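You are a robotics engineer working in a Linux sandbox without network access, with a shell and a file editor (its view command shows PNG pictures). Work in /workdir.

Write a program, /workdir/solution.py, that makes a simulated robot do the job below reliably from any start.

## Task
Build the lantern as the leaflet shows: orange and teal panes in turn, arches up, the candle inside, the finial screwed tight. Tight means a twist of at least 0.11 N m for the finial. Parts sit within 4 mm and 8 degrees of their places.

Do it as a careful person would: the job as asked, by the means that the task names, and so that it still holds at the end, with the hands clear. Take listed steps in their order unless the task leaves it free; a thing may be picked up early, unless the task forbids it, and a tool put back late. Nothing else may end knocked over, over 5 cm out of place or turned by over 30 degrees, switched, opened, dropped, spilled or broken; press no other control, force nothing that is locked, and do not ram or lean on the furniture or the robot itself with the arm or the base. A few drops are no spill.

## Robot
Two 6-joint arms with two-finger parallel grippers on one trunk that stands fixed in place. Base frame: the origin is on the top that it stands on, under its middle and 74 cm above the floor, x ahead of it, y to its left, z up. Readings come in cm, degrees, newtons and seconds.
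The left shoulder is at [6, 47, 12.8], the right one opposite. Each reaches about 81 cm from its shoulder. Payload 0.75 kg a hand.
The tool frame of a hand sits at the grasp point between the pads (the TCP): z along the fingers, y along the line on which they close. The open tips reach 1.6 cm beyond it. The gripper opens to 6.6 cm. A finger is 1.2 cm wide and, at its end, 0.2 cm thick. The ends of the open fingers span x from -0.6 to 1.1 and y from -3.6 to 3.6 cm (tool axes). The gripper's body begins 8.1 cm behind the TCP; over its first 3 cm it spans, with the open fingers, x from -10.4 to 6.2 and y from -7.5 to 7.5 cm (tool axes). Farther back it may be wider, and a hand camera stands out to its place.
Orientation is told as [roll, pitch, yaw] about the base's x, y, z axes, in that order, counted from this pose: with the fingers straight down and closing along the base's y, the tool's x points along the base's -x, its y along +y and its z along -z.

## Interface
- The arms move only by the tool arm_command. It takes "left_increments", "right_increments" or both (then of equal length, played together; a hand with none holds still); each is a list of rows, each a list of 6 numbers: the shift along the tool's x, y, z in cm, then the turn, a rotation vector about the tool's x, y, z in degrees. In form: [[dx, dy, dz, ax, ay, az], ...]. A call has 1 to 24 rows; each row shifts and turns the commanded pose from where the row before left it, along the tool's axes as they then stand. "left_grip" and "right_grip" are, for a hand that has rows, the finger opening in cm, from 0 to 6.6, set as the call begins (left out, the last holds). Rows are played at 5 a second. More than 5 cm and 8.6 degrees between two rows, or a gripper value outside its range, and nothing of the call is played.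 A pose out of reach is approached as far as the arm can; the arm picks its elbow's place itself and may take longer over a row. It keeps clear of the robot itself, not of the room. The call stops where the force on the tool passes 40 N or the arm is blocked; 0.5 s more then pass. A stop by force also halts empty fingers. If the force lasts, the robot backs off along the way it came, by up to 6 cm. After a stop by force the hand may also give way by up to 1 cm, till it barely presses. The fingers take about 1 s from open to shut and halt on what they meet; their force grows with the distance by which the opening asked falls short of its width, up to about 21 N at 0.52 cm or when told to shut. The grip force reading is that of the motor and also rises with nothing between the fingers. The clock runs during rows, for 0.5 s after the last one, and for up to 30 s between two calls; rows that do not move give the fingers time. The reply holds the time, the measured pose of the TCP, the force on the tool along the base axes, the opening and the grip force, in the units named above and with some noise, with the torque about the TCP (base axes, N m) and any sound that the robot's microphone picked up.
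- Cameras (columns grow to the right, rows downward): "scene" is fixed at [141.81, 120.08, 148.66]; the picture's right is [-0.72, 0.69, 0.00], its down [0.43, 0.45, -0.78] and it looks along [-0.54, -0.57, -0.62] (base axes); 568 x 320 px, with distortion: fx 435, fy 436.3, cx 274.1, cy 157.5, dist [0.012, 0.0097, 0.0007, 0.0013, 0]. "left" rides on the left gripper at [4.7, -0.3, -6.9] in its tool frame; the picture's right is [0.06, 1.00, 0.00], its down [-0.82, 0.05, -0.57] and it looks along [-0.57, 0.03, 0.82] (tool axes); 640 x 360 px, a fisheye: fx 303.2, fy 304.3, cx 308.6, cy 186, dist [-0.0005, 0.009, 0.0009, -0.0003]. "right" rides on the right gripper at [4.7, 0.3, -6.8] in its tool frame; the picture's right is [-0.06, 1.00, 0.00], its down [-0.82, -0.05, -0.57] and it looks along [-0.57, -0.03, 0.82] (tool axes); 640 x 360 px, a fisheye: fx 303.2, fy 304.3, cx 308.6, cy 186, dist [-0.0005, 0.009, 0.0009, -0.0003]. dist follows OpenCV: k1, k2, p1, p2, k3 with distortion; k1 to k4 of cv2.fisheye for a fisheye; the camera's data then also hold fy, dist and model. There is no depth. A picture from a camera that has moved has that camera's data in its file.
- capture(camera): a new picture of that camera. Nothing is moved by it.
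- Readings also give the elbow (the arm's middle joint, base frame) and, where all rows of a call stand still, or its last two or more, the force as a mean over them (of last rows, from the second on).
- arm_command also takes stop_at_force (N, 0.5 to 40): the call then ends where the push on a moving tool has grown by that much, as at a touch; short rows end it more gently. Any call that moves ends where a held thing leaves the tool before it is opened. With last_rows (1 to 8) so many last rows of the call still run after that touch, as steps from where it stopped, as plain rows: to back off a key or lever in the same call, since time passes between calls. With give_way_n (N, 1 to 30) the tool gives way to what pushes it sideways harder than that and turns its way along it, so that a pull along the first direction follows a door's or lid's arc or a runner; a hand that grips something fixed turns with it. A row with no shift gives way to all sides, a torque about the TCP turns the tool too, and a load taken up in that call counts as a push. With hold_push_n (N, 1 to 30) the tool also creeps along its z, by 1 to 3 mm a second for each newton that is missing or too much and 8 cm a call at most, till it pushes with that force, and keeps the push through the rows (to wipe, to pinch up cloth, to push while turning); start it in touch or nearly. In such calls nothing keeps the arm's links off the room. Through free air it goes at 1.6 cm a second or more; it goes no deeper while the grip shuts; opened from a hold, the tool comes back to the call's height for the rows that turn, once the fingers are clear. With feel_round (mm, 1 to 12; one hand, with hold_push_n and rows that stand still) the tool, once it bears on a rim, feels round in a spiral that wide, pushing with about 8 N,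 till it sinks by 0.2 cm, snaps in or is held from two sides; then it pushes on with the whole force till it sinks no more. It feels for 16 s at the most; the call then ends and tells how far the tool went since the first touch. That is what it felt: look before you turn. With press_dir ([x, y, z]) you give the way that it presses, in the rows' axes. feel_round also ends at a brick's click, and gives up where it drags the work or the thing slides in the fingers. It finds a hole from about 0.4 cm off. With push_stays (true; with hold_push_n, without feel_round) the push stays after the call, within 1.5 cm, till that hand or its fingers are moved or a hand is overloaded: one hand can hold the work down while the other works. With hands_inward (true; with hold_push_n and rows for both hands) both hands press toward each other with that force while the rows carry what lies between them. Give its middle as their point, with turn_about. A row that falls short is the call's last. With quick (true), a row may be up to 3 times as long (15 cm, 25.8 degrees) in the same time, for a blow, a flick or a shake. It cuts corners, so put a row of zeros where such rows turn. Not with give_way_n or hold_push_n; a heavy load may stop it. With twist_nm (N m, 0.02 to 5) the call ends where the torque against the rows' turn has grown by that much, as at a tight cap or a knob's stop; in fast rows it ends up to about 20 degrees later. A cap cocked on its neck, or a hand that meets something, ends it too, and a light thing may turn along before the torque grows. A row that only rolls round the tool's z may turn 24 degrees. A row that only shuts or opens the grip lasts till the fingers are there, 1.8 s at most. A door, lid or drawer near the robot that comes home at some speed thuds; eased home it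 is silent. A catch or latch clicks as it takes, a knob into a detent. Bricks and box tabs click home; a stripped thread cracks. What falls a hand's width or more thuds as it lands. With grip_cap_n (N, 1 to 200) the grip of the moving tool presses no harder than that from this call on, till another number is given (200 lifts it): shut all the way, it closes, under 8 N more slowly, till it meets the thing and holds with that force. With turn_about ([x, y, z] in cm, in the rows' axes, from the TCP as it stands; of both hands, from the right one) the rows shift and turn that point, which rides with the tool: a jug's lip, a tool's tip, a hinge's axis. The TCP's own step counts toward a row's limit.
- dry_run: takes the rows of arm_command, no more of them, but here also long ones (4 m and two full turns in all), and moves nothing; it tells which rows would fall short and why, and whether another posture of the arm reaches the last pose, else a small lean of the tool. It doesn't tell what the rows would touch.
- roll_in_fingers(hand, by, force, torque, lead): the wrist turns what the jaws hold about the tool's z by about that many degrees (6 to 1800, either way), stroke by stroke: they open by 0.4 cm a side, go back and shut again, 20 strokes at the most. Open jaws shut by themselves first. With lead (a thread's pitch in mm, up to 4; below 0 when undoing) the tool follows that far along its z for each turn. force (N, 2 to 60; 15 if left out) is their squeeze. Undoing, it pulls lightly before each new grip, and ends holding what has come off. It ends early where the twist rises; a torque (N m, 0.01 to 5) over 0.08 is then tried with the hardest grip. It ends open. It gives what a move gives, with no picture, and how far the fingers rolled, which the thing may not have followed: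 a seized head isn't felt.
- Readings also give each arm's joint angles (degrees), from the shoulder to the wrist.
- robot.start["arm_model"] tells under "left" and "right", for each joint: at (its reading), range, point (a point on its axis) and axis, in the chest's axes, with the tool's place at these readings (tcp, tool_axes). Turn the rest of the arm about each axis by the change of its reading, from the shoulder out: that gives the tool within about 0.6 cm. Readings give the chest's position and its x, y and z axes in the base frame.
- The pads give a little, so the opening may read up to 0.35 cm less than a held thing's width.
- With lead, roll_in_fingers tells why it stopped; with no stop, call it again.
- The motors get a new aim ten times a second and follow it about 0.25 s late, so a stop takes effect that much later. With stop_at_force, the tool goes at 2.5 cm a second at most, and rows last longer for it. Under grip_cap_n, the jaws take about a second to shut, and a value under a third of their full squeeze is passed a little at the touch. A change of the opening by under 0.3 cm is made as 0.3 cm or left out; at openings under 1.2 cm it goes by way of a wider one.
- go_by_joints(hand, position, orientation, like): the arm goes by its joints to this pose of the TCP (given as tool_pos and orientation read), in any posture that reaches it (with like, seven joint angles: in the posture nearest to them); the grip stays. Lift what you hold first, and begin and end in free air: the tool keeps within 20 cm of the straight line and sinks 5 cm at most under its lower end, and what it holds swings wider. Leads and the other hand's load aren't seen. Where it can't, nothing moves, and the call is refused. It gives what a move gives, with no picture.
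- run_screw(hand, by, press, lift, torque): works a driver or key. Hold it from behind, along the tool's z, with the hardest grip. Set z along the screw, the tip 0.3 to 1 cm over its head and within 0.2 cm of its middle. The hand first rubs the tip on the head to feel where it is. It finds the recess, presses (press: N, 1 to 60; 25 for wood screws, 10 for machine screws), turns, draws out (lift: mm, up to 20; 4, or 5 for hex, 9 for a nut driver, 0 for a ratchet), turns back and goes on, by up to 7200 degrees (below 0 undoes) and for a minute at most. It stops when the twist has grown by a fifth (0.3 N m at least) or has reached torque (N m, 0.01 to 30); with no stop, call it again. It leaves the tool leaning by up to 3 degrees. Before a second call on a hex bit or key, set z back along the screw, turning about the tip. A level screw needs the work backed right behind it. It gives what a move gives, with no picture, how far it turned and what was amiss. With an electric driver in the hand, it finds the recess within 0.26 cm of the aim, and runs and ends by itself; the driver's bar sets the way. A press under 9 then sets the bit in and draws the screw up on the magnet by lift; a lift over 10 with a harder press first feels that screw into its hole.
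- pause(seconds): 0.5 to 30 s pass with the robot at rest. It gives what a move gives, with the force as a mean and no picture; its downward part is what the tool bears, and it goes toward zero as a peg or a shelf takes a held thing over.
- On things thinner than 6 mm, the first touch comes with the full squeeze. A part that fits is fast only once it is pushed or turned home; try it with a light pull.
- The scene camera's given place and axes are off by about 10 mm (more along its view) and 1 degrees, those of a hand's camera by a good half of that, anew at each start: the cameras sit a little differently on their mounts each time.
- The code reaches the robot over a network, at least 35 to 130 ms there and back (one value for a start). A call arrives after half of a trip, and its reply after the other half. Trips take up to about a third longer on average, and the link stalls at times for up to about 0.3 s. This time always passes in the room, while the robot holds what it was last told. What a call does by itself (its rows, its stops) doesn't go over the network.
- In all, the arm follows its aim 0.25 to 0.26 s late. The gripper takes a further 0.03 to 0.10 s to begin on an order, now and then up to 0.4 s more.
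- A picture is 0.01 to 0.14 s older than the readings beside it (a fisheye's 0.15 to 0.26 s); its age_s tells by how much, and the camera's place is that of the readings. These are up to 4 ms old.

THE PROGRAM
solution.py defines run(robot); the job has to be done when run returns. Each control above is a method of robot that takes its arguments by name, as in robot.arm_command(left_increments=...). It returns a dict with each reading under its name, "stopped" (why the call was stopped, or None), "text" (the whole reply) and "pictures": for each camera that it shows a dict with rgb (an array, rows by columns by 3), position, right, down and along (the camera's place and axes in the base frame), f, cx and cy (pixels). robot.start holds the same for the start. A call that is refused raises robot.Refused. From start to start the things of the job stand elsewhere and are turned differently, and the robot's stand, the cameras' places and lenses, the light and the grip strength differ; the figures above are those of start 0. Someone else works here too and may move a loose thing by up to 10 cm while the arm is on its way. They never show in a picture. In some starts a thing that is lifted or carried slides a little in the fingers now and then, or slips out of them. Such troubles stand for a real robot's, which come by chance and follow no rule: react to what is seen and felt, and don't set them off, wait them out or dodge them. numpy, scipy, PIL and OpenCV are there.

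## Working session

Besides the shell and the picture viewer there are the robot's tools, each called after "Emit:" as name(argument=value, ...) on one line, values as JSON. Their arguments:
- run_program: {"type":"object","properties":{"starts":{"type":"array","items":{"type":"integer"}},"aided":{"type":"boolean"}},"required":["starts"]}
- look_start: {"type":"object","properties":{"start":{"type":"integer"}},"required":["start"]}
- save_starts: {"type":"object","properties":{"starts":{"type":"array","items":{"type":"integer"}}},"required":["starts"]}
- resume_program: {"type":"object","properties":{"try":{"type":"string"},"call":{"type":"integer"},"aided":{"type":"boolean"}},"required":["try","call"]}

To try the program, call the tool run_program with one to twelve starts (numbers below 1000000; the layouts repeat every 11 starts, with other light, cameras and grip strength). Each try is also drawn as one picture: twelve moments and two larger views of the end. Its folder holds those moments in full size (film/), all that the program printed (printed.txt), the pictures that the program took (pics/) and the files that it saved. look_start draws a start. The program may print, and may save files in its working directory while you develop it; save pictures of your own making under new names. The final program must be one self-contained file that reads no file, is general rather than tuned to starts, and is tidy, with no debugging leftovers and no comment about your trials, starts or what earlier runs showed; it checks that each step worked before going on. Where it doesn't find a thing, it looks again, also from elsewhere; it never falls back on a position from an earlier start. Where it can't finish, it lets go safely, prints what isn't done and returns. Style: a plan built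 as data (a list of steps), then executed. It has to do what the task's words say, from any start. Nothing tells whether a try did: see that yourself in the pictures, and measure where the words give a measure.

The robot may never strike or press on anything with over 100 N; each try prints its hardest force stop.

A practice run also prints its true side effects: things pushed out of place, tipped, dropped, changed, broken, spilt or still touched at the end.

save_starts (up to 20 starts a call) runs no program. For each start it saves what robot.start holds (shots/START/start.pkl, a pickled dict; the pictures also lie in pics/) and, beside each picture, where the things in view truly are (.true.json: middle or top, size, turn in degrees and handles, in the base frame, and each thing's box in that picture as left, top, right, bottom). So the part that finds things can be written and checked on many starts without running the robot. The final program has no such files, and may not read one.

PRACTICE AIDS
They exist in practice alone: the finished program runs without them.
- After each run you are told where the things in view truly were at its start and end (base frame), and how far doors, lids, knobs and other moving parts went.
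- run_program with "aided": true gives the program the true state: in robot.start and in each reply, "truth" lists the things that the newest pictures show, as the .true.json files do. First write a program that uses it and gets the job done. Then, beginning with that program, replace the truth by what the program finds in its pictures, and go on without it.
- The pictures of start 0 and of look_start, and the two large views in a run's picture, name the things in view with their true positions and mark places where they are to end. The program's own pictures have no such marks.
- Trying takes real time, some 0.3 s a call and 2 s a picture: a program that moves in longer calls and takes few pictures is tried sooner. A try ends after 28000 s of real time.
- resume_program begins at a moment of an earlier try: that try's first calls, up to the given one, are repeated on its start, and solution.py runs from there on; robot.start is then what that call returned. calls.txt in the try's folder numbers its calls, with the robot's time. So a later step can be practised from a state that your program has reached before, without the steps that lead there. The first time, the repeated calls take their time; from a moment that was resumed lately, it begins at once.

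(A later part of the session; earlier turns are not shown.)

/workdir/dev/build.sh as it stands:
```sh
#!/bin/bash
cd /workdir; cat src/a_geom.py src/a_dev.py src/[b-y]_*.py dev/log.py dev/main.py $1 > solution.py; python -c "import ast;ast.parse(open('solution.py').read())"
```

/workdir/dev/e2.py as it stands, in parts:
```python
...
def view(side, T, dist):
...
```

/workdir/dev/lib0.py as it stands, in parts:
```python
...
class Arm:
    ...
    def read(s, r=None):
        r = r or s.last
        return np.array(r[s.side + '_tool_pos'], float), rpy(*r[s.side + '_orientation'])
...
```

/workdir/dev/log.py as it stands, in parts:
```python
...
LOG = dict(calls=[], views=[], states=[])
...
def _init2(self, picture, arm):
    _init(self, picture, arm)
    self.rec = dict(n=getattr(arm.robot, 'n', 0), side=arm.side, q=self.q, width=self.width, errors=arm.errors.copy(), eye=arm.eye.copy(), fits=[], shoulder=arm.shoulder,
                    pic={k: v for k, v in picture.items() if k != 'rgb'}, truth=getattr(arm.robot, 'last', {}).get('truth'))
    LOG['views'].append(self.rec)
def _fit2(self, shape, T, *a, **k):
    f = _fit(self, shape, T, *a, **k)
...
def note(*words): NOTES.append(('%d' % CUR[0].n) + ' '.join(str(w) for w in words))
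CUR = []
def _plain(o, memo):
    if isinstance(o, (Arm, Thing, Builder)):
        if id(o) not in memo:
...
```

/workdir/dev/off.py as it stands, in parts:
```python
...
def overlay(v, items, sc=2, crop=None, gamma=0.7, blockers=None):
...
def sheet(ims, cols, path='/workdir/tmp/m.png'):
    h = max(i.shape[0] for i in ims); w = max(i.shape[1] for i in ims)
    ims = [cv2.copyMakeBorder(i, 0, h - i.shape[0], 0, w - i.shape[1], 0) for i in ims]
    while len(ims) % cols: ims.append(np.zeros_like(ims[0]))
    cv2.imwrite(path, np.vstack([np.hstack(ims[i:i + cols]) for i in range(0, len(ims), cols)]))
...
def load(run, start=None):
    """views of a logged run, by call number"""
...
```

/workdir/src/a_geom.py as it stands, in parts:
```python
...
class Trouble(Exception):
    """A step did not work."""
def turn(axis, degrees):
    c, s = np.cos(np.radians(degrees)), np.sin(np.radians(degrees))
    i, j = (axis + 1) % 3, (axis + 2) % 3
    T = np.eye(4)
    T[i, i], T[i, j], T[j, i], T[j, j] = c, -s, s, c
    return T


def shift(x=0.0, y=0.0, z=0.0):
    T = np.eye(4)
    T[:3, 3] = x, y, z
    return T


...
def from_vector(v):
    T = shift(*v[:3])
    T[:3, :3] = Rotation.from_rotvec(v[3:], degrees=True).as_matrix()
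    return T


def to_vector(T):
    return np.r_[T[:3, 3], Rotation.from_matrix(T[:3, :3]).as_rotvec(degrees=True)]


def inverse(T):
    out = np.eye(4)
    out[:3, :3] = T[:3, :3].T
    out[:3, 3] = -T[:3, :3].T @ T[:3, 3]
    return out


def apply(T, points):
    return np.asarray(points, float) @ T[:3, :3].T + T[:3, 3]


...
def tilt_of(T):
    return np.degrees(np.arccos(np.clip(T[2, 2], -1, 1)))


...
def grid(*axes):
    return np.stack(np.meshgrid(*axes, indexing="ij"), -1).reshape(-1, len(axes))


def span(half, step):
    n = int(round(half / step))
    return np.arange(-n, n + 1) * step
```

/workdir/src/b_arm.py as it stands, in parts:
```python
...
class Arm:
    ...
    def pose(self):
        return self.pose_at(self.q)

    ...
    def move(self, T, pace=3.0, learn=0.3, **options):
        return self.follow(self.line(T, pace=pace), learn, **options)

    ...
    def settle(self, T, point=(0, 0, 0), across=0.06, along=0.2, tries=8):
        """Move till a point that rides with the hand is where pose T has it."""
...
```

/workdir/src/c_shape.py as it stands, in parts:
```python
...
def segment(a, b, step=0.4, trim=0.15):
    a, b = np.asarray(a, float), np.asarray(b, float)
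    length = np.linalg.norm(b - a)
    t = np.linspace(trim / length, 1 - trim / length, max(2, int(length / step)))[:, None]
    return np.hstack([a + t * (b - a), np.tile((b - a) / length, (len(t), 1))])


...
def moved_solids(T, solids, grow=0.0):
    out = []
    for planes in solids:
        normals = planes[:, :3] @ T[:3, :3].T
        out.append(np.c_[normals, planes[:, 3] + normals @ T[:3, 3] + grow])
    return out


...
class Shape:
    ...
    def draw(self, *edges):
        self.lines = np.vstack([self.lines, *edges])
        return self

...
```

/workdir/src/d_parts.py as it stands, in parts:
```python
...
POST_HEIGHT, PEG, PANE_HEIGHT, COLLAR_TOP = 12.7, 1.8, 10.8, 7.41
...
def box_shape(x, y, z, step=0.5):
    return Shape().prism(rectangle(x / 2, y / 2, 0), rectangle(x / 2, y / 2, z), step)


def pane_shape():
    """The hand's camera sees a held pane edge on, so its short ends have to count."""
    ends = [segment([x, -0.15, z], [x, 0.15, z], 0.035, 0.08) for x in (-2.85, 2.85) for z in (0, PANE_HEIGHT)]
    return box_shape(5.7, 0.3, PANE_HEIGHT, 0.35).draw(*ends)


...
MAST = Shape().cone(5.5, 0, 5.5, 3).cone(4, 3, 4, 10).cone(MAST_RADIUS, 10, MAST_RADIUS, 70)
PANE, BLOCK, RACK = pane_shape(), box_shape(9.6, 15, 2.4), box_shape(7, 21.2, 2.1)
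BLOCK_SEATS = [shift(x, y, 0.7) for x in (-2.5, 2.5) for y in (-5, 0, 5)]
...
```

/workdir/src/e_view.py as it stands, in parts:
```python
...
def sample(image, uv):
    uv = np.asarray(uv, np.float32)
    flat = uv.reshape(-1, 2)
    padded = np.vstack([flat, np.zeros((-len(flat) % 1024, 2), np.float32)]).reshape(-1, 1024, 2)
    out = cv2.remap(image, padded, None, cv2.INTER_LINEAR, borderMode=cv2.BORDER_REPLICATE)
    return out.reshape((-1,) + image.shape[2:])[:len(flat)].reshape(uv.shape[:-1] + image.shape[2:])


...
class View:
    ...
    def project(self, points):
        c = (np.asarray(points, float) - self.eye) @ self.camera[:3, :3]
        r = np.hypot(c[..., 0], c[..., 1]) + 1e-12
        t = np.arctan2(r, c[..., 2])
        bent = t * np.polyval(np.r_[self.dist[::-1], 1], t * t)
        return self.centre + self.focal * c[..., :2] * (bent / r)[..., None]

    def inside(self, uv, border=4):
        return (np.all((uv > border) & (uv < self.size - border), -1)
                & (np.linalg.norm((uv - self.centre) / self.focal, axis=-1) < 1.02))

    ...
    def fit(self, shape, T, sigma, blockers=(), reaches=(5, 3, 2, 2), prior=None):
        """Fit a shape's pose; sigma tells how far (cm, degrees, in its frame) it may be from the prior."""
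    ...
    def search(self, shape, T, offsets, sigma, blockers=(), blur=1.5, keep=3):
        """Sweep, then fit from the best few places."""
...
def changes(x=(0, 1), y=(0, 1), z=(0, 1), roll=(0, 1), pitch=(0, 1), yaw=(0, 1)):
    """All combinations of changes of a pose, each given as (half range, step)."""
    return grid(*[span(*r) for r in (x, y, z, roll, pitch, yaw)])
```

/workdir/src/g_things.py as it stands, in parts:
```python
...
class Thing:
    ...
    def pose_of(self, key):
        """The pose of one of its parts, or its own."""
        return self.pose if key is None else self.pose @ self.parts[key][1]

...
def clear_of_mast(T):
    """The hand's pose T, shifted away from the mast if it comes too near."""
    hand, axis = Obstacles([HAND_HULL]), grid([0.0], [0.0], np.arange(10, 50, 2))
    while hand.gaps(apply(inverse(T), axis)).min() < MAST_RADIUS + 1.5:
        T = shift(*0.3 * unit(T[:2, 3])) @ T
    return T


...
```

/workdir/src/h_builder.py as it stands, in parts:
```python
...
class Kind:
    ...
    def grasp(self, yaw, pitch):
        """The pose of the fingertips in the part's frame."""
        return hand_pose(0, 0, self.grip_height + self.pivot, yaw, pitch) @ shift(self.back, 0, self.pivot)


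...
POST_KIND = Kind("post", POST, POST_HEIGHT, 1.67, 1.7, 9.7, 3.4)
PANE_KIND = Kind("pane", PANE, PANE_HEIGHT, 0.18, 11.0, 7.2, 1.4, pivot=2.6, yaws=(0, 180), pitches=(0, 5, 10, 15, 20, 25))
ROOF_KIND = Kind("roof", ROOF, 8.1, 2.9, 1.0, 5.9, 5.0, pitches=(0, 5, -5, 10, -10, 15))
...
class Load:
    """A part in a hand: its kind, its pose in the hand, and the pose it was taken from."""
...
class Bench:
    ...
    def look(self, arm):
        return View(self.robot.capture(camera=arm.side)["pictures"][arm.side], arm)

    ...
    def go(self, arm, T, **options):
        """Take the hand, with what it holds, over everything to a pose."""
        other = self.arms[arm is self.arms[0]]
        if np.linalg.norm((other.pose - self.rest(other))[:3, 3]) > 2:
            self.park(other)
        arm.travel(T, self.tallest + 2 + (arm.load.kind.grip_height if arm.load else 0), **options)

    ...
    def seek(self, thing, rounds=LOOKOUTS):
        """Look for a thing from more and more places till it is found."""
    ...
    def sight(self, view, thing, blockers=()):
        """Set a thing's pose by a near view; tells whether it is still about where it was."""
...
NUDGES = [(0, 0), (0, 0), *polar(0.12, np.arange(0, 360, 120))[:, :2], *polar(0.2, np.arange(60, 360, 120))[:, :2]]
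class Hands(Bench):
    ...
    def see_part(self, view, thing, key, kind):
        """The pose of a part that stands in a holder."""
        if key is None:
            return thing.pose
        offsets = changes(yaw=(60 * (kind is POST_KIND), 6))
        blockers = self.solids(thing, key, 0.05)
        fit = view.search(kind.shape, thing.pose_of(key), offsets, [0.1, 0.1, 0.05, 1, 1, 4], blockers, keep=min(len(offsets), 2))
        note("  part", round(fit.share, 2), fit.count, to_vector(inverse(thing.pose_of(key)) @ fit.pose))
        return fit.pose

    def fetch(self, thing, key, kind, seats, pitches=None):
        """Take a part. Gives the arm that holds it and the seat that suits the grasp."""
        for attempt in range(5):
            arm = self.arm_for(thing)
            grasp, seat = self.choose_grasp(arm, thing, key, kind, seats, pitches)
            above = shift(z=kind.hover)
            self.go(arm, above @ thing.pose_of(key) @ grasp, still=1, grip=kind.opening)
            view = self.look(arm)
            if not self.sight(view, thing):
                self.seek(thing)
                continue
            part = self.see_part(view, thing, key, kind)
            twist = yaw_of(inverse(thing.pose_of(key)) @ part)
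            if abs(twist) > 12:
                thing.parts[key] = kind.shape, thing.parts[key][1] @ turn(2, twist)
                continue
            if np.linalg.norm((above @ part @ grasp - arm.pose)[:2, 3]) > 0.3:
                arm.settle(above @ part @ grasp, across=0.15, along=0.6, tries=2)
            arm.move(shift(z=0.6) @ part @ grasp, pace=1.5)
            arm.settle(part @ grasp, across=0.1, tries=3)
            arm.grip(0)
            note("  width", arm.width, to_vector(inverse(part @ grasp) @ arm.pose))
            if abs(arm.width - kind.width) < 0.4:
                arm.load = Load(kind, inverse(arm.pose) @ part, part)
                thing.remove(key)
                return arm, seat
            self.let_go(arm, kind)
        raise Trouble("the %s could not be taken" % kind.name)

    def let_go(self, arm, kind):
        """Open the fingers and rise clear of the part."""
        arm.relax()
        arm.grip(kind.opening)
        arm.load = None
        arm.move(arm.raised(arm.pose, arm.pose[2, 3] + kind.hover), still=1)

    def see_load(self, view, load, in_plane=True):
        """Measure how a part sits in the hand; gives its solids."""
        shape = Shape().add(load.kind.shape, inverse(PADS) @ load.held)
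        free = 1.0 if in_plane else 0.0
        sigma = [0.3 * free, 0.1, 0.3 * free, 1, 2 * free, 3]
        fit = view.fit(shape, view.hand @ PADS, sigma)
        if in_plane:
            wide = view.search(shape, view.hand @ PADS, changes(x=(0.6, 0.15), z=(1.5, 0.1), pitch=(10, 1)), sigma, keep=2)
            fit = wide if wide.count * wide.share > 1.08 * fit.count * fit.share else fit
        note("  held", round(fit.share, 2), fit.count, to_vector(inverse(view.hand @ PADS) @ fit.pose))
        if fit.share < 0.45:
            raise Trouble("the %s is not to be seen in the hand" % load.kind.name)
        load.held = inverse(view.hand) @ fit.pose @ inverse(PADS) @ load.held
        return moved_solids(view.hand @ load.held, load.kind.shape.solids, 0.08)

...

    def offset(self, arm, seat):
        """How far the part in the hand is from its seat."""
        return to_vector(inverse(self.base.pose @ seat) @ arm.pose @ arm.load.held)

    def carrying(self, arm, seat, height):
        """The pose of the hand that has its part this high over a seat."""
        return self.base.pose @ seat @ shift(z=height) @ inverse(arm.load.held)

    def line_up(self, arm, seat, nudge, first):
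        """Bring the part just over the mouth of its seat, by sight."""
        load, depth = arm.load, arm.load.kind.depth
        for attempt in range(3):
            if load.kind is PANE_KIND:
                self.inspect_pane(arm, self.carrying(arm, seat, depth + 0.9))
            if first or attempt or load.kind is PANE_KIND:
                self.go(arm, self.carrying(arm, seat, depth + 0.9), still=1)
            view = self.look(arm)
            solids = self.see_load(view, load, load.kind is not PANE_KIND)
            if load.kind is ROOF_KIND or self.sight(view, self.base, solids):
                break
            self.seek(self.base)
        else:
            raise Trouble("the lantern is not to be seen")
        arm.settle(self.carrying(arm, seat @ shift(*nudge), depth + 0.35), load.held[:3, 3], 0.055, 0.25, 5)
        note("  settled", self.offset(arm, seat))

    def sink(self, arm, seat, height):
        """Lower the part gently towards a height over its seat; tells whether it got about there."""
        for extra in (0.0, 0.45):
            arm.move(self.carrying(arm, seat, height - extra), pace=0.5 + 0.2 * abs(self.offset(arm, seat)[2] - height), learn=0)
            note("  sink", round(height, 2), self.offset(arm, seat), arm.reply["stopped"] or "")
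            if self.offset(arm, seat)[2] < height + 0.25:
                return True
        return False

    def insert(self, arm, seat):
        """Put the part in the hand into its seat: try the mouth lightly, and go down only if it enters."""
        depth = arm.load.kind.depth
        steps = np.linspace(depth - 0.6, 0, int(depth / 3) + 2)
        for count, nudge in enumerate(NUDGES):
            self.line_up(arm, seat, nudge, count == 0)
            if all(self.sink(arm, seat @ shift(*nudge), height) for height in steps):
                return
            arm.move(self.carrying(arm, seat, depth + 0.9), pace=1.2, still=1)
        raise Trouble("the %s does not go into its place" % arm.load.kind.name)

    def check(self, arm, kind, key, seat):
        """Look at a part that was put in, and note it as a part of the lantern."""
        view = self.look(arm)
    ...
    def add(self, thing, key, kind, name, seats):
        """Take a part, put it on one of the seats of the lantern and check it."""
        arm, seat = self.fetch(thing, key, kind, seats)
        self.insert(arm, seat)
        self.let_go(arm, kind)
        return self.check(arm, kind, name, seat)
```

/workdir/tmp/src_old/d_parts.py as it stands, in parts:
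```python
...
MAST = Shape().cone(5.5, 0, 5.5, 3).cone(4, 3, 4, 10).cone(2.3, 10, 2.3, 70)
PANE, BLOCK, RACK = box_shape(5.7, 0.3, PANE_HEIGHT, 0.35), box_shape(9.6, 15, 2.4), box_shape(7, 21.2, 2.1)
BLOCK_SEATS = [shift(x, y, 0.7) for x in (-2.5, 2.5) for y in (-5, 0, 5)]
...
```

```bash
cd /workdir && cat > src/g_u_pane.py <<'E'
# ----------------------------------------------------------------------------
# Panes: a hand's camera sees the pane between its fingers edge on
# ----------------------------------------------------------------------------

PADS = shift(z=-0.8)                       # where a part turns in the fingers
STAYED, TURNED, SLID = (0.05, 0.07, 0.3), (0.04, 0.1, 5.0), (0.15, 0.7, 4.0)   # doubts in x, z and pitch


def top_edge_merits(view, T, s):
    """How much each place s along a pane's top edge looks like its near end, and like its far end."""
    y = span(0.24, 0.03)
    uv = view.project(apply(T, grid(s, y, [PANE_HEIGHT]))).reshape(len(s), len(y), 2)
    colours = sample(view.image, uv)
    along, across = (np.linalg.norm(np.gradient(uv, axis=k), axis=2) for k in (0, 1))
    sharp = np.linalg.norm(np.gradient(colours[:, 6:11].mean(1), axis=0), axis=1) / along[:, 8] * view.inside(uv[:, 8])
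    sides = np.linalg.norm(np.gradient(colours, axis=1), axis=2) / across
    sides = np.minimum(sides[:, 1:6].max(1), sides[:, 11:16].max(1))
    flanked = np.cumsum(((np.clip(sides / 8, 0, 1) - 0.6) * along[:, 8])[::-1])[::-1]
    return 2 * np.sqrt(np.minimum(sharp, 25)), 0.5 * flanked + 8 * sharp / (sharp + 6)


def pane_in_plane(view, T, pushed):
    """The pose of the pane in the hand, which was at T, from the two ends of its top edge."""
    flip = turn(2, 180 * (apply(inverse(T), view.eye)[0] < 0))
    T = T @ flip
    eye, pivot = apply(inverse(T), [view.eye, (view.hand @ PADS)[:3, 3]])
    s = span(5.4, 0.02)
    merits = top_edge_merits(view, T, s)

    def rate(moves, doubt):
        x, z, angle = moves[:, 0], moves[:, 1], np.radians(moves[:, 2])
        rating = -0.5 * np.sum((moves / doubt) ** 2, 1)
        for end, merit in zip((2.85, -2.85), merits):
            dx, dz = end - pivot[0], PANE_HEIGHT - pivot[2]
            px = pivot[0] + x + dx * np.cos(angle) + dz * np.sin(angle) - eye[0]
            pz = pivot[2] + z - dx * np.sin(angle) + dz * np.cos(angle) - eye[2]
            rating += np.interp(eye[0] + px * (PANE_HEIGHT - eye[2]) / np.minimum(pz, -0.1), s, merit)
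        return rating

    results = []
    for doubt, odds in ((STAYED, 0), (TURNED, -0.5 if pushed else -3), (SLID, -4)):
        moves = grid(*[span(3 * d, min(d / 4, step)) for d, step in zip(doubt, (0.04, 0.025, 0.12))])
        rating = rate(moves, doubt) + odds
        results.append((rating.max(), moves[rating.argmax()]))
    vnote("  pane", [(round(r, 1), m) for r, m in results])
    x, z, pitch = max(results, key=lambda result: result[0])[1]
    return T @ shift(*pivot + [x, 0, z]) @ turn(1, pitch) @ shift(*-pivot) @ flip
E
cat > tmp/v3.py <<'E'
exec(open('/workdir/dev/off.py').read())
def vnote(*a): print(*a)
import time
PANE2=box_shape(5.7,.3,PANE_HEIGHT,.35)
ims=[]
for run,start,g,ns in ((30,202,(180,10),(196,198)),(30,209,(0,0),(206,208,230,232,247,249,264,266,277,279,294,296,308,310,320,330))):
    L,V=load(run,start)
    for n in ns:
        v=V[n]; T=v.hand@inverse(PANE_KIND.grasp(*g))
        T=v.fit(Shape().add(PANE2,inverse(PADS)@inverse(v.hand)@T),v.hand@PADS,[0,.1,0,1,0,3]).pose@inverse(PADS)@inverse(v.hand)@T
        t=time.time(); print(n,end=''); P=pane_in_plane(v,T,False)
        tr=[t for t in v.rec['truth'] if 'pane' in t['name'] and t['foot_top_z'][0]>5][0]
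        print('     true',tr['centre'],tr['tilt'],'est',apply(P,[0,0,5.4]).round(1),round(tilt_of(P),1))
        im=overlay(v,[],2.0).copy()
        for e in (-2.85,2.85):
            for sy in (-.5,.5):
                u=(v.project(apply(P,[e,sy,10.8]))+.5)*2-.5; cv2.circle(im,tuple(int(x) for x in u),2,(0,255,0),-1)
        ims.append(im[:,590:690])
sheet(ims,18)
E
python tmp/v3.py
```

```text
196  pane [(np.float64(22.3), array([0.038, 0.105, 0.075])), (np.float64(20.6), array([-0.01 ,  0.075,  1.08 ])), (np.float64(19.9), array([0.037, 0.125, 0.36 ]))]
     true [12.8, 4.8, 21.0] 1 est [13.5  4.9 21. ] 0.2
198  pane [(np.float64(25.7), array([0.038, 0.105, 0.225])), (np.float64(24.6), array([-0.02,  0.05,  1.44])), (np.float64(23.8), array([0.   , 0.075, 1.08 ]))]
     true [20.4, 2.9, 19.4] 5 est [21.1  3.  19.3] 4.4
206  pane [(np.float64(30.0), array([ 0.   , -0.018,  0.   ])), (np.float64(27.0), array([ 0.   , -0.025,  0.   ])), (np.float64(26.1), array([ 0.   , -0.025,  0.   ]))]
     true [18.6, 11.1, 20.9] 1 est [19.1 10.8 21. ] 0.4
208  pane [(np.float64(53.9), array([ 0.   , -0.018, -0.075])), (np.float64(51.0), array([ 0.   , -0.025, -0.24 ])), (np.float64(50.1), array([ 0.   , -0.025, -0.24 ]))]
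     true [18.5, 7.0, 19.9] 1 est [19.   6.7 20. ] 0.3
230  pane [(np.float64(22.7), array([-0.075,  0.07 , -0.15 ])), (np.float64(20.9), array([-0.01,  0.1 , -0.96])), (np.float64(22.3), array([0.037, 0.7  , 1.56 ]))]
     true [9.8, 6.5, 20.9] 1 est [10.2  6.1 20.9] 1.0
232  pane [(np.float64(28.8), array([-0.075,  0.053, -0.225])), (np.float64(27.0), array([-0.01,  0.1 , -0.96])), (np.float64(26.4), array([ 0.   ,  0.125, -0.96 ]))]
     true [11.8, 0.1, 18.8] 1 est [12.1 -0.3 18.8] 1.8
247  pane [(np.float64(26.2), array([-0.075,  0.07 , -0.15 ])), (np.float64(24.1), array([-0.01,  0.1 , -0.96])), (np.float64(23.7), array([-0.075,  0.075, -0.12 ]))]
     true [9.8, 6.4, 20.4] 1 est [10.2  6.1 20.4] 1.3
249  pane [(np.float64(28.0), array([-0.075,  0.07 , -0.15 ])), (np.float64(25.9), array([-0.01,  0.1 , -0.96])), (np.float64(25.5), array([ 0.   ,  0.125, -0.96 ]))]
     true [11.7, 0.2, 19.1] 1 est [12.1 -0.2 19.1] 1.6
264  pane [(np.float64(24.6), array([-0.1  ,  0.053, -0.15 ])), (np.float64(23.2), array([-0.03 ,  0.075, -1.08 ])), (np.float64(23.0), array([-0.037,  0.1  , -0.84 ]))]
     true [9.9, 6.4, 20.4] 1 est [10.3  6.  20.4] 0.9
266  pane [(np.float64(24.6), array([-0.075,  0.07 , -0.225])), (np.float64(23.1), array([-0.01 ,  0.125, -1.08 ])), (np.float64(22.9), array([-0.037,  0.1  , -0.84 ]))]
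     true [11.6, 0.3, 19.3] 1 est [12.  -0.  19.3] 1.3
277  pane [(np.float64(23.6), array([-0.1  ,  0.053, -0.15 ])), (np.float64(22.3), array([-0.03,  0.1 , -0.96])), (np.float64(22.1), array([-0.037,  0.1  , -0.84 ]))]
     true [9.8, 6.4, 20.2] 1 est [10.3  6.  20.2] 1.0
279  pane [(np.float64(31.5), array([-0.1  ,  0.053, -0.15 ])), (np.float64(30.1), array([-0.03,  0.1 , -0.96])), (np.float64(30.0), array([-0.037,  0.1  , -0.84 ]))]
     true [11.6, 0.1, 19.3] 1 est [12.  -0.3 19.3] 0.9
294  pane [(np.float64(24.7), array([-0.113,  0.053, -0.3  ])), (np.float64(24.8), array([-0.01 ,  0.125, -1.68 ])), (np.float64(24.7), array([ 0.  ,  0.15, -1.68]))]
     true [9.8, 6.4, 20.2] 1 est [10.2  6.2 20.2] 2.1
296  pane [(np.float64(39.8), array([-0.113,  0.053, -0.3  ])), (np.float64(39.3), array([-0.01 ,  0.125, -1.68 ])), (np.float64(39.2), array([ 0.  ,  0.15, -1.68]))]
     true [11.7, 0.1, 19.2] 1 est [12.1 -0.3 19.2] 0.7
308  pane [(np.float64(23.0), array([-0.125,  0.053, -0.375])), (np.float64(23.4), array([-0.02,  0.1 , -1.68])), (np.float64(23.2), array([ 0.  ,  0.15, -1.8 ]))]
     true [9.9, 6.4, 20.3] 1 est [10.3  6.2 20.3] 2.1
310  pane [(np.float64(37.9), array([-0.125,  0.053, -0.375])), (np.float64(38.3), array([-0.01 ,  0.125, -1.68 ])), (np.float64(38.1), array([ 0.  ,  0.15, -1.68]))]
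     true [11.5, 0.4, 20.4] 6 est [11.9  0.1 20.5] 7.2
320  pane [(np.float64(21.8), array([-0.025,  0.07 ,  0.   ])), (np.float64(26.8), array([-0.03 ,  0.125, -2.76 ])), (np.float64(27.0), array([-0.037,  0.15 , -2.52 ]))]
     true [9.9, 5.7, 20.9] 7 est [10.3  5.4 21.1] 8.2
330  pane [(np.float64(22.0), array([-0.025,  0.07 ,  0.   ])), (np.float64(26.1), array([-0.03 ,  0.175, -5.4  ])), (np.float64(26.6), array([-0.075,  0.15 , -4.92 ]))]
     true [9.8, 6.6, 21.1] 3 est [10.2  6.3 21.2] 3.1
```

```bash
cd /workdir && python - <<'E'
import re
p='src/h_builder.py'; s=open(p).read()
s=s.replace('''PADS = shift(z=-0.8)                       # where a part turns in the fingers
''','')
s=s.replace("pitches=(0, 5, 10, 15, 20, 25))","pitches=(0, 5, -5, 10, -10, 15, -15, 20, 25))")
s=s.replace('''        fit = view.search(kind.shape, thing.pose_of(key), offsets, [0.1, 0.1, 0.05, 1, 1, 4], blockers, keep=min(len(offsets), 2))
''','''        sigma = [0.03, 0.1, 0.02, 1, 0.1, 2] if kind is PANE_KIND else [0.1, 0.1, 0.05, 1, 1, 4]
        fit = view.search(kind.shape, thing.pose_of(key), offsets, sigma, blockers, keep=min(len(offsets), 2))
''')
s=s.replace('''                arm.load = Load(kind, inverse(arm.pose) @ part, part)
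''','''                slack = to_vector(grasp @ inverse(arm.pose) @ part)
                arm.load = Load(kind, inverse(grasp) @ from_vector(slack * ([1, 0, 1, 0, 1, 0] if kind is PANE_KIND else 1)), part)
''')
a=s.index('    def see_load('); b=s.index('    def offset(')
s=s[:a]+'''    def see_load(self, view, load, pushed=False):
        """Measure how a part sits in the hand; gives its solids."""
        before = load.held
        pane = load.kind is PANE_KIND
        if pane:
            load.held = inverse(view.hand) @ pane_in_plane(view, view.hand @ load.held, pushed)
        shape = Shape().add(load.kind.shape, inverse(PADS) @ load.held)
        sigma = [0, 0.05, 0, 0.5, 0, 1] if pane else [0.3, 0.1, 0.3, 1, 2, 3]
        fit = view.fit(shape, view.hand @ PADS, sigma)
        if not pane:
            wide = view.search(shape, view.hand @ PADS, changes(x=(0.6, 0.15), z=(1.5, 0.1), pitch=(10, 1)), sigma, keep=2)
            fit = wide if wide.count * wide.share > 1.08 * fit.count * fit.share else fit
        load.held = inverse(view.hand) @ fit.pose @ inverse(PADS) @ load.held
        note("  held", round(fit.share, 2), fit.count, to_vector(inverse(PADS) @ load.held @ inverse(before) @ PADS))
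        if fit.share < 0.45:
            raise Trouble("the %s is not to be seen in the hand" % load.kind.name)
        return moved_solids(view.hand @ load.held, load.kind.shape.solids, 0.08)

'''+s[b:]
a=s.index('    def line_up(')
s=s[:a]+'''    def line_up(self, arm, seat, nudge, first):
        """Bring the part just over the mouth of its seat, by sight."""
        load, depth = arm.load, arm.load.kind.depth
        for attempt in range(3):
            if first or attempt:
                self.go(arm, self.carrying(arm, seat, depth + 0.9), still=1)
            view = self.look(arm)
            solids = self.see_load(view, load, not first)
            if load.kind is ROOF_KIND or self.sight(view, self.base, solids):
                break
            self.seek(self.base)
        else:
            raise Trouble("the lantern is not to be seen")
        note("  hover", self.offset(arm, seat))
        arm.settle(self.carrying(arm, seat @ shift(*nudge), depth + 0.35), load.held[:3, 3], 0.055, 0.25, 5)
        note("  settled", self.offset(arm, seat))

    def sink(self, arm, seat, height):
        """Lower the part gently towards a height over its seat; tells whether it got about there."""
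        for extra in (0.0, 0.45):
            arm.move(self.carrying(arm, seat, height - extra), pace=0.5 + 0.2 * abs(self.offset(arm, seat)[2] - height), learn=0)
            note("  sink", round(height, 2), self.offset(arm, seat), arm.reply["stopped"] or "")
            if self.offset(arm, seat)[2] < height + 0.25:
                return True
        return False

    def peck(self, arm, seat):
        """Try the mouth of a seat lightly. A pane that meets a post turns in the fingers, so it is looked at."""
        kind = arm.load.kind
        entered = self.sink(arm, seat, kind.depth - 0.6)
        if kind is not PANE_KIND:
            return entered
        self.see_load(self.look(arm), arm.load, pushed=True)
        corners = apply(inverse(self.base.pose @ seat) @ arm.pose @ arm.load.held, [[2.85, 0, 0], [-2.85, 0, 0]])
        note("  corners", corners[:, 2] - kind.depth)
        return entered and corners[:, 2].max() < kind.depth - 0.22

    def insert(self, arm, seat):
        """Put the part in the hand into its seat: go down only if it enters the mouth."""
        depth = arm.load.kind.depth
        steps = np.linspace(depth - 0.6, 0, int(depth / 3) + 2)[1:]
        for count, nudge in enumerate(NUDGES):
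            self.line_up(arm, seat, nudge, count == 0)
            aim = seat @ shift(*nudge)
            if self.peck(arm, aim):
                if all(self.sink(arm, aim, height) for height in steps) or self.offset(arm, seat)[2] < 0.15 * depth:
                    return
            arm.move(self.carrying(arm, seat, depth + 0.9), pace=1.2, still=1)
        raise Trouble("the %s does not go into its place" % arm.load.kind.name)

    def check(self, arm, kind, key, seat):
        """Look at a part that was put in, and note it as a part of the lantern."""
        if kind is PANE_KIND:
            inward = self.base.pose[:3, 3] - (self.base.pose @ seat)[:3, 3]
            arm.move(clear_of_mast(shift(*inward[:2], 0.5) @ arm.pose), still=1)
        view = self.look(arm)
        self.base.parts[key] = kind.shape, seat
        self.sight(view, self.base)
        fit = view.search(kind.shape, self.base.pose @ seat, changes(z=(1.2, 0.1)), [0.1, 0.1, 0.5, 1, 1, 3],
                          self.solids(self.base, key, 0.03), keep=2)
        miss = to_vector(inverse(self.base.pose @ seat) @ fit.pose)
        note("  check", round(fit.share, 2), fit.count, miss)
        return fit

    def add(self, thing, key, kind, name, seats):
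        """Take a part, put it on one of the seats of the lantern and check it."""
        arm, seat = self.fetch(thing, key, kind, seats)
        self.insert(arm, seat)
        self.let_go(arm, kind)
        return self.check(arm, kind, name, seat)


'''
open(p,'w').write(s)
p='src/d_parts.py'; s=open(p).read()
s=s.replace('''    """The hand's camera sees a held pane edge on, so its short ends have to count."""
    ends = [segment([x, -0.15, z], [x, 0.15, z], 0.035, 0.08) for x in (-2.85, 2.85) for z in (0, PANE_HEIGHT)]
    return box_shape(5.7, 0.3, PANE_HEIGHT, 0.35).draw(*ends)
''','''    return box_shape(5.7, 0.3, PANE_HEIGHT, 0.35)
''')
s=s.replace('''def pane_shape():
    return box_shape(5.7, 0.3, PANE_HEIGHT, 0.35)


''','').replace("PANE, BLOCK, RACK = pane_shape(),","PANE, BLOCK, RACK = box_shape(5.7, 0.3, PANE_HEIGHT, 0.35),")
open(p,'w').write(s)
p='dev/log.py'; s=open(p).read()
s=s.replace("    LOG['views'].append(self.rec)\n","    self.rec['load'] = arm.load and (arm.load.kind.name, arm.load.held.copy())\n    LOG['views'].append(self.rec)\n")
s=s.replace("CUR = []\n","CUR = []\nvnote = note\n")
open(p,'w').write(s)
E
sed -i 's/vnote("  pane", \[(round(r, 1), m) for r, m in results\])/vnote("  pane", *[np.r_[r, m].round(2) for r, m in results])/' src/g_u_pane.py
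dev/build.sh
```

```text
(no output)
```

Emit:
run_program(starts=[202,209,214,216], aided=true)

```text
start 202: the program ran to its end; ended at 617 s after 373 calls; force stops 0; side effects: none; picture: runs/031_start202/film.png
truly, at the start (base frame, cm): lantern base middle [19.5, 3.9, 1.3], turned -113.0 degrees; lantern post middle [6.3, 30.7, 7.1], turned -7.0 degrees; orange pane middle [2.7, -10.3, 5.9], turned -7.0 degrees; lantern post middle [5.6, 25.7, 7.1], turned -7.0 degrees; orange pane middle [2.3, -13.9, 5.9], turned -7.0 degrees; lantern post middle [5.0, 20.8, 7.1], turned -7.0 degrees; orange pane middle [1.8, -17.4, 5.9], turned -7.0 degrees; lantern post middle [11.2, 30.1, 7.1], turned -7.0 degrees; teal pane middle [1.3, -21.0, 5.9], turned -7.0 degrees; lantern post middle [10.6, 25.1, 7.1], turned -7.0 degrees; teal pane middle [0.9, -24.6, 5.9], turned -7.0 degrees; lantern post middle [10.0, 20.1, 7.1], turned -7.0 degrees; teal pane middle [0.4, -28.2, 5.9], turned -7.0 degrees; battery candle middle [19.7, 26.3, 3.9], turned -114.0 degrees; lantern roof middle [21.1, -26.4, 4.1], turned -100.0 degrees; finial middle [30.4, 29.3, 1.9], turned -112.0 degrees
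truly, at the end (base frame, cm): lantern base middle [16.7, -1.4, 1.3], turned -105.0 degrees; lantern post middle [23.2, 0.4, 7.3], turned 15.0 degrees; orange pane middle [11.4, 0.2, 8.0], turned -106.0 degrees; lantern post middle [21.4, -5.9, 7.3], turned -45.0 degrees; orange pane middle [18.3, -6.8, 8.0], turned -164.0 degrees; lantern post middle [12.2, 3.3, 7.3], turned 15.0 degrees; teal pane middle [15.3, 4.1, 8.0], turned 14.0 degrees; lantern post middle [10.5, -3.0, 7.3], turned -45.0 degrees; teal pane middle [12.8, -5.3, 8.0], turned 136.0 degrees; lantern post middle [15.1, -7.6, 7.3], turned 15.0 degrees; teal pane middle [22.3, -2.8, 8.0], turned 74.0 degrees; battery candle middle [16.8, -1.3, 4.7], turned -159.0 degrees; lantern roof middle [19.7, -0.4, 17.1], turned -108.0 degrees; finial middle [20.2, -0.3, 22.8], turned -158.0 degrees; pane rack middle [1.6, -19.1, 1.1], turned -97.0 degrees; lantern leaflet middle [46.9, -2.4, 13.3], turned -100.0 degrees
347-- the finial      ~~~~^^^^^^^^^^
  File "solution.py", line 1419, in add_finial
    self.screw(arm, seat)
    ~~~~~~~~~~^^^^^^^^^^^
  File "solution.py", line 1447, in screw
    raise Trouble("the finial has left its stud")
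<run_path>.Trouble: the finial has left its stud

start 209: the program ran to its end; ended at 646 s after 435 calls; force stops 0; side effects: none; picture: runs/031_start209/film.png
truly, at the start (base frame, cm): lantern base middle [18.3, -3.8, 1.3], turned 104.0 degrees; lantern post middle [28.2, -33.6, 7.1], turned 161.0 degrees; orange pane middle [28.2, 15.8, 5.9], turned -173.0 degrees; lantern post middle [29.9, -28.8, 7.1], turned 161.0 degrees; orange pane middle [27.8, 19.4, 5.9], turned -173.0 degrees; lantern post middle [31.5, -24.1, 7.1], turned 161.0 degrees; orange pane middle [27.3, 23.0, 5.9], turned -173.0 degrees; lantern post middle [23.5, -31.9, 7.1], turned 161.0 degrees; teal pane middle [26.9, 26.5, 5.9], turned -173.0 degrees; lantern post middle [25.2, -27.2, 7.1], turned 161.0 degrees; teal pane middle [26.5, 30.1, 5.9], turned -173.0 degrees; lantern post middle [26.8, -22.5, 7.1], turned 161.0 degrees; teal pane middle [26.0, 33.7, 5.9], turned -173.0 degrees; battery candle middle [11.3, -20.9, 3.9], turned 87.0 degrees; lantern roof middle [5.7, 22.6, 4.1], turned 88.0 degrees; finial middle [16.6, -33.1, 1.9], turned 88.0 degrees
truly, at the end (base frame, cm): lantern base middle [16.9, 1.6, 1.3], turned 105.0 degrees; orange pane middle [18.3, 7.0, 8.0], turned 166.0 degrees; lantern post middle [15.2, 7.9, 7.3], turned -15.0 degrees; orange pane middle [20.9, -2.6, 8.0], turned 45.0 degrees; lantern post middle [23.2, -0.2, 7.3], turned -135.0 degrees; lantern post middle [21.5, 6.1, 7.3], turned 165.0 degrees; teal pane middle [22.3, 3.0, 8.0], turned 106.0 degrees; battery candle middle [16.9, 1.6, 4.7], turned 70.0 degrees; lantern roof middle [14.9, -0.9, 17.1], turned 98.0 degrees; finial middle [14.6, -1.3,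 22.8], turned 112.0 degrees; pane rack middle [27.1, 24.9, 1.1], turned 97.0 degrees; lantern leaflet middle [-17.9, 2.7, 13.3], turned 88.0 degrees; post block middle [27.5, -28.0, 1.2], turned 71.0 degrees
394-- the finial      ~~~~^^^^^^^^^^
  File "solution.py", line 1419, in add_finial
    self.screw(arm, seat)
    ~~~~~~~~~~^^^^^^^^^^^
  File "solution.py", line 1447, in screw
    raise Trouble("the finial has left its stud")
<run_path>.Trouble: the finial has left its stud

start 214: the program ran to its end; ended at 837 s after 541 calls; force stops 0; side effects: none; picture: runs/031_start214/film.png
truly, at the start (base frame, cm): lantern base middle [17.7, 3.1, 1.3], turned -123.0 degrees; lantern post middle [2.1, 32.4, 7.1], turned -6.0 degrees; orange pane middle [4.8, -15.0, 5.9], turned -12.0 degrees; lantern post middle [1.6, 27.4, 7.1], turned -6.0 degrees; orange pane middle [4.1, -18.6, 5.9], turned -12.0 degrees; lantern post middle [1.1, 22.4, 7.1], turned -6.0 degrees; orange pane middle [3.3, -22.1, 5.9], turned -12.0 degrees; lantern post middle [7.1, 31.9, 7.1], turned -6.0 degrees; teal pane middle [2.6, -25.6, 5.9], turned -12.0 degrees; lantern post middle [6.6, 26.9, 7.1], turned -6.0 degrees; teal pane middle [1.8, -29.1, 5.9], turned -12.0 degrees; lantern post middle [6.1, 21.9, 7.1], turned -6.0 degrees; teal pane middle [1.1, -32.6, 5.9], turned -12.0 degrees; battery candle middle [30.8, 23.3, 3.9], turned -96.0 degrees; lantern roof middle [23.0, -20.0, 4.1], turned -82.0 degrees; finial middle [13.6, 33.4, 1.9], turned -66.0 degrees
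truly, at the end (base frame, cm): lantern base middle [17.4, -1.7, 1.3], turned -118.0 degrees; lantern post middle [13.9, 3.8, 7.3], turned 2.0 degrees; lantern post middle [10.9, -1.9, 7.3], turned 62.0 degrees; orange pane middle [12.4, 1.0, 8.0], turned -119.0 degrees; lantern post middle [14.4, -7.4, 7.3], turned 3.0 degrees; orange pane middle [17.7, -7.3, 8.0], turned -179.0 degrees; teal pane middle [17.2, 4.0, 8.0], turned 4.0 degrees; lantern post middle [23.9, -1.4, 7.3], turned 2.0 degrees; teal pane middle [12.6, -4.7, 8.0], turned -57.0 degrees; lantern post middle [20.9, -7.3, 7.3], turned 62.0 degrees; teal pane middle [22.5, -4.2, 8.0], turned -116.0 degrees; battery candle middle [17.5, -1.7, 4.7], turned -124.0 degrees; lantern roof middle [18.4, 0.8, 17.2], turned -65.0 degrees; finial middle [18.7, 1.4, 22.9], turned -124.0 degrees; lantern leaflet middle [47.5, -0.7, 13.3], turned -99.0 degrees; pane rack middle [3.0, -23.9, 1.1], turned -102.0 degrees
455-- the finial      ~~~~^^^^^^^^^^
  File "solution.py", line 1419, in add_finial
    self.screw(arm, seat)
    ~~~~~~~~~~^^^^^^^^^^^
  File "solution.py", line 1447, in screw
    raise Trouble("the finial has left its stud")
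<run_path>.Trouble: the finial has left its stud

start 216: the program ran to its end; ended at 886 s after 485 calls; force stops 0; side effects: none; picture: runs/031_start216/film.png
truly, at the start (base frame, cm): lantern base middle [18.4, 3.3, 1.3], turned 116.0 degrees; lantern post middle [24.1, -27.8, 7.1], turned 151.0 degrees; orange pane middle [27.8, 20.4, 5.9], turned 166.0 degrees; lantern post middle [26.5, -23.4, 7.1], turned 151.0 degrees; orange pane middle [28.6, 23.9, 5.9], turned 166.0 degrees; lantern post middle [28.9, -19.0, 7.1], turned 151.0 degrees; orange pane middle [29.4, 27.4, 5.9], turned 166.0 degrees; lantern post middle [19.7, -25.4, 7.1], turned 151.0 degrees; teal pane middle [30.3, 30.9, 5.9], turned 166.0 degrees; lantern post middle [22.1, -21.0, 7.1], turned 151.0 degrees; teal pane middle [31.1, 34.4, 5.9], turned 166.0 degrees; lantern post middle [24.5, -16.6, 7.1], turned 151.0 degrees; teal pane middle [32.0, 37.9, 5.9], turned 166.0 degrees; battery candle middle [-2.1, -8.1, 3.9], turned 99.0 degrees; lantern roof middle [5.9, 26.2, 4.1], turned 92.0 degrees; post block middle [24.3, -22.2, 1.2], turned 61.0 degrees
truly, at the end (base frame, cm): lantern base middle [17.9, 2.0, 1.3], turned 108.0 degrees; lantern post middle [19.8, -4.2, 7.3], turned 168.0 degrees; orange pane middle [23.1, 3.6, 8.0], turned 107.0 degrees; lantern post middle [24.1, 0.6, 7.3], turned -132.0 degrees; lantern post middle [22.2, 6.7, 7.3], turned 168.0 degrees; orange pane middle [16.6, -3.4, 8.0], turned -13.0 degrees; lantern post middle [13.5, -2.8, 7.3], turned -133.0 degrees; teal pane middle [21.9, -1.8, 8.0], turned 48.0 degrees; lantern roof middle [17.8, 1.9, 16.7], turned 102.0 degrees; finial middle [17.8, 1.9, 21.8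], turned -147.0 degrees; pane rack middle [29.9, 29.1, 1.1], turned 76.0 degrees; post block middle [24.2, -22.3, 1.2], turned 61.0 degrees
DONE
```

```bash
cd /workdir; for s in 202 216; do sed -n '/-- the roof/,$p' runs/031_start$s/notes.txt | grep -v '^ ' | cut -c1-130 | head -60; done
```

```text
327-- the roof
327  grasp 0.0 [0, 45]
329  sight base 0.69 514 [ 0.01  0.02 -0.05  0.26  0.1  -0.07]
329  grasp 0.0 [0, 45]
331  sight roof 0.82 202 [-0.01  0.13 -0.12 -0.29  0.09  0.37]
334  width 2.91 [ 0.07 -0.05  0.05  0.06  0.19  0.01]
336  held 0.78 153 [-0.01 -0.05  0.   -0.07 -0.07  0.02]
336  hover [-0.07 -0.01  1.48 -0.59  0.01  0.1 ]
341  settled [ 0.07  0.05  1.25 -0.01 -0.13 -0.03]
342  sink 0.4 [ 0.04 -0.01  0.13 -0.29  0.03  0.02] 
343  sink 0.0 [ 0.    0.01 -0.11 -0.15 -0.01  0.01] 
347  sight base 0.86 224 [ 0.02 -0.01 -0.12 -0.13  0.08 -0.04]
347  check 0.86 224 [-0. -0.  0. -0.  0.  0.]
== state 347 the roof t=553
347-- the finial
347  grasp 0.8 [0, 330]
347  grasp 0.8 [0, 330]
350  sight finial 0.89 58 [-0.27 -0.02  0.23 -0.05 -0.37 -0.  ]
353  width 2.58 [ 0.1  -0.07  0.06  0.21 -0.02 -0.01]
355  held 0.82 55 [-0.03 -0.07  0.03  0.47 -1.48  0.4 ]
355  sight base 0.88 143 [-0.08 -0.13  0.04  0.11 -0.04  0.25]
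355  hover [-0.05  0.04  0.83 -0.16 -0.72 -0.89]
357  settled [-0.   -0.03  0.9   0.23  0.15  0.14]
358  sink 0.4 [ 0.02 -0.04  0.85 -0.22 -0.65  0.1 ] 
359  sink 0.4 [ 0.03 -0.04  0.85 -0.67 -1.46  0.06] 
360  sink 0.0 [-0.01 -0.05  0.85 -0.47 -1.11  0.01] 
361  sink 0.0 [ 0.02 -0.06  0.74 -0.77 -1.5  -0.08] 
362  held 0.87 58 [-0.01 -0.01 -0.05 -0.02  1.02  0.05]
362  sight base 0.9 145 [-0.02 -0.   -0.04  0.24 -0.06  1.09]
362  on stud [-0.06  0.03  0.83 -0.42 -0.8  -1.21]
363  STOPPED stopped in row 12 (left hand): the held thing left the tool; the commanded pose is now the measured one
373  stroke 0 0.0
373Traceback (most recent call last):
<run_path>.Trouble: the finial has left its stud

340-- the roof
340  grasp 0.0 [0, 240]
342  sight base 0.77 594 [ 0.05 -0.1   0.03 -0.16 -0.25  0.02]
342  grasp 0.0 [0, 240]
344  sight roof 0.88 210 [-0.02  0.03  0.01  0.07 -0.05  0.25]
347  width 2.9 [-0.06 -0.01  0.08 -0.05 -0.28  0.01]
349  held 0.86 157 [ 0.02 -0.01  0.   -0.08  0.09 -0.03]
349  hover [-0.06 -0.05  1.45  0.55 -0.21  0.37]
354  settled [-0.03  0.02  1.11  0.2  -0.27 -0.06]
355  sink 0.4 [-0.1  -0.02  0.27  0.04  0.15  0.03] 
356  sink 0.0 [ 0.03 -0.03 -0.08 -0.06 -0.03  0.07] 
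360  sight base 0.87 211 [ 0.04  0.03 -0.15  0.03  0.02  0.16]
360  check 0.87 212 [ 0. -0.  0. -0.  0. -0.]
== state 360 the roof t=557
360-- the finial
360  grasp 1.7 [0, 105]
360  grasp 1.7 [0, 105]
364  sight finial 0.0 0 [0. 0. 0. 0. 0. 0.]
374  find finial [(0.88, [8.4, -19.2]), (0.15, [27.2, 2.8]), (0.33, [17.6, -30.8]), (0.28, [2.0, -38.0]), (0.1, [16.0, -6.8])]
374  locate finial 0.88 [  8.47 -19.08]
374  grasp 1.7 [0, 75]
377  sight finial 0.89 58 [ 0.06 -0.23  0.35  0.18 -0.11  0.  ]
380  width 2.56 [-0.11 -0.   -0.04  0.11 -0.09  0.12]
382  held 0.74 49 [-0.02  0.02  0.09  0.05 -0.12 -0.05]
382  sight base 0.91 168 [ 0.01 -0.06 -0.09 -0.15 -0.26  0.05]
382  hover [ 0.1   0.23  1.03 -0.07  0.49 -0.04]
384  settled [ 0.    0.01  1.13  0.24 -0.17 -0.02]
385  sink 0.4 [ 0.04  0.12  1.06  0.65 -0.36 -0.  ] 
386  sink 0.4 [ 0.04  0.06  1.1   1.5  -0.94 -0.09] 
387  sink 0.0 [ 0.01  0.01  1.09  1.09 -0.7  -0.09] 
388  sink 0.0 [ 0.06  0.1   1.    1.76 -1.11  0.22] 
389  held 0.77 49 [-0.03 -0.01 -0.05 -0.45  4.33  0.05]
389  sight base 0.91 169 [ 0.04 -0.18  0.04  0.07  0.   -0.06]
389  on stud [ 0.1   0.22  1.   -2.37  0.48  0.2 ]
401  stroke 0 2.6
402  rises 1 -60.4 [0.26, 0.07, 0.12] None
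403    -59.3 [-0.16, -0.07, 0.03]
404    -58.2 [0.25, 0.08, 0.06]
405    -56.7 [0.25, 0.06, 0.06]
406    -55.5 [0.08, -0.19, 0.05]
407    -54.3 [0.24, 0.08, 0.06]
408    -53.3 [0.0, -0.12, 0.01]
409    -52.1 [0.24, 0.08, 0.08]
410    -51.2 [0.05, -0.12, 0.04]
411    -49.6 [0.26, 0.08, 0.05]
412    -48.5 [-0.2, -0.08, 0.02]
413    -47.5 [-0.01, -0.09, 0.01]
414    -46.1 [0.39, 0.0, 0.05]
424  stroke 1 2.56
434  stroke 2 2.52
444  stroke 3 2.6
454  stroke 4 2.54
463  stroke 5 2.6
472  stroke 6 2.58
474  STOPPED stopped in row 12 (right hand): the torque grew by the amount asked; the commanded pose is now the measured one
474  rises 7 -21.9 [-0.29, 0.2, -0.03] stopped in row 12 (right hand): the torque grew by the amount asked; the commanded pose is 
475    -21.5 [0.28, 0.08, 0.1]
476    -20.8 [-0.31, 0.01, 0.18]
477    -20.2 [0.31, 0.05, 0.33]
481  sight base 0.83 260 [-0.07  0.16  0.    0.07 -0.06 -6.18]
```

```bash
cd /workdir && for s in 202 209 214 216; do echo $s; grep -c settled runs/031_start$s/notes.txt; grep -E 'STOP|locate|state' runs/031_start$s/notes.txt | grep -v 'state' | cut -c1-200;  grep -E 'corners|check' runs/031_start$s/notes.txt | cut -c1-70 | paste - - | column -t -s $'\t' | head -12; done
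```

```text
202
15
12  locate base 0.95 [20.55  3.72]
35  locate base 0.95 [20.75  3.48]
47  locate pane rack 0.76 [  2.24 -19.07]
47  locate post block 0.83 [ 8.47 25.52]
47  locate roof 0.87 [ 21.8  -26.37]
47  locate finial 0.96 [30.68 29.64]
47  locate candle 0.75 [20.02 26.53]
363  STOPPED stopped in row 12 (left hand): the held thing left the tool; the commanded pose is now the measured one
209
19
12  locate base 0.71 [19.7  -1.14]
35  locate base 0.89 [18.02 -2.62]
47  locate pane rack 0.82 [27.58 24.52]
47  locate post block 0.81 [ 27.02 -28.59]
47  locate roof 0.86 [ 6.07 22.36]
47  locate finial 0.9 [ 16.08 -33.47]
47  locate candle 0.85 [ 10.57 -21.13]
413  STOPPED stopped in row 14 (right hand): the held thing left the tool; the commanded pose is now the measured one
214
17
12  locate base 0.92 [17.4   3.38]
35  locate base 0.9 [19.06  3.18]
47  locate pane rack 0.72 [  3.1  -23.74]
47  locate post block 0.75 [ 4.04 27.51]
47  locate roof 0.81 [ 23.17 -19.78]
47  locate finial 0.85 [13.5  33.64]
47  locate candle 0.8 [30.78 23.48]
72  locate base 0.86 [17.54 -1.05]
94  locate base 0.88 [17.51 -0.96]
116  locate base 0.87 [17.4  -1.33]
137  locate base 0.87 [17.36 -1.35]
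464  STOPPED stopped in row 1 (left hand): the held thing left the tool; the commanded pose is now the measured one
474  STOPPED stopped in row 1 (left hand): the held thing left the tool; the commanded pose is now the measured one
519  STOPPED stopped in row 15 (left hand): the held thing left the tool; the commanded pose is now the measured one
216
15
12  locate base 0.9 [16.95  2.76]
35  locate base 0.98 [18.04  4.38]
47  locate pane rack 0.85 [29.87 28.82]
47  locate post block 0.8 [ 23.89 -22.15]
47  locate roof 0.89 [ 6.01 26.42]
47  locate finial 0.89 [  2.84 -15.19]
47  locate candle 0.65 [-2.76 -7.96]
374  locate finial 0.88 [  8.47 -19.08]
474  STOPPED stopped in row 12 (right hand): the torque grew by the amount asked; the commanded pose is now the measured onebash: column: command not found
bash: column: command not found
bash: column: command not found
bash: column: command not found
```

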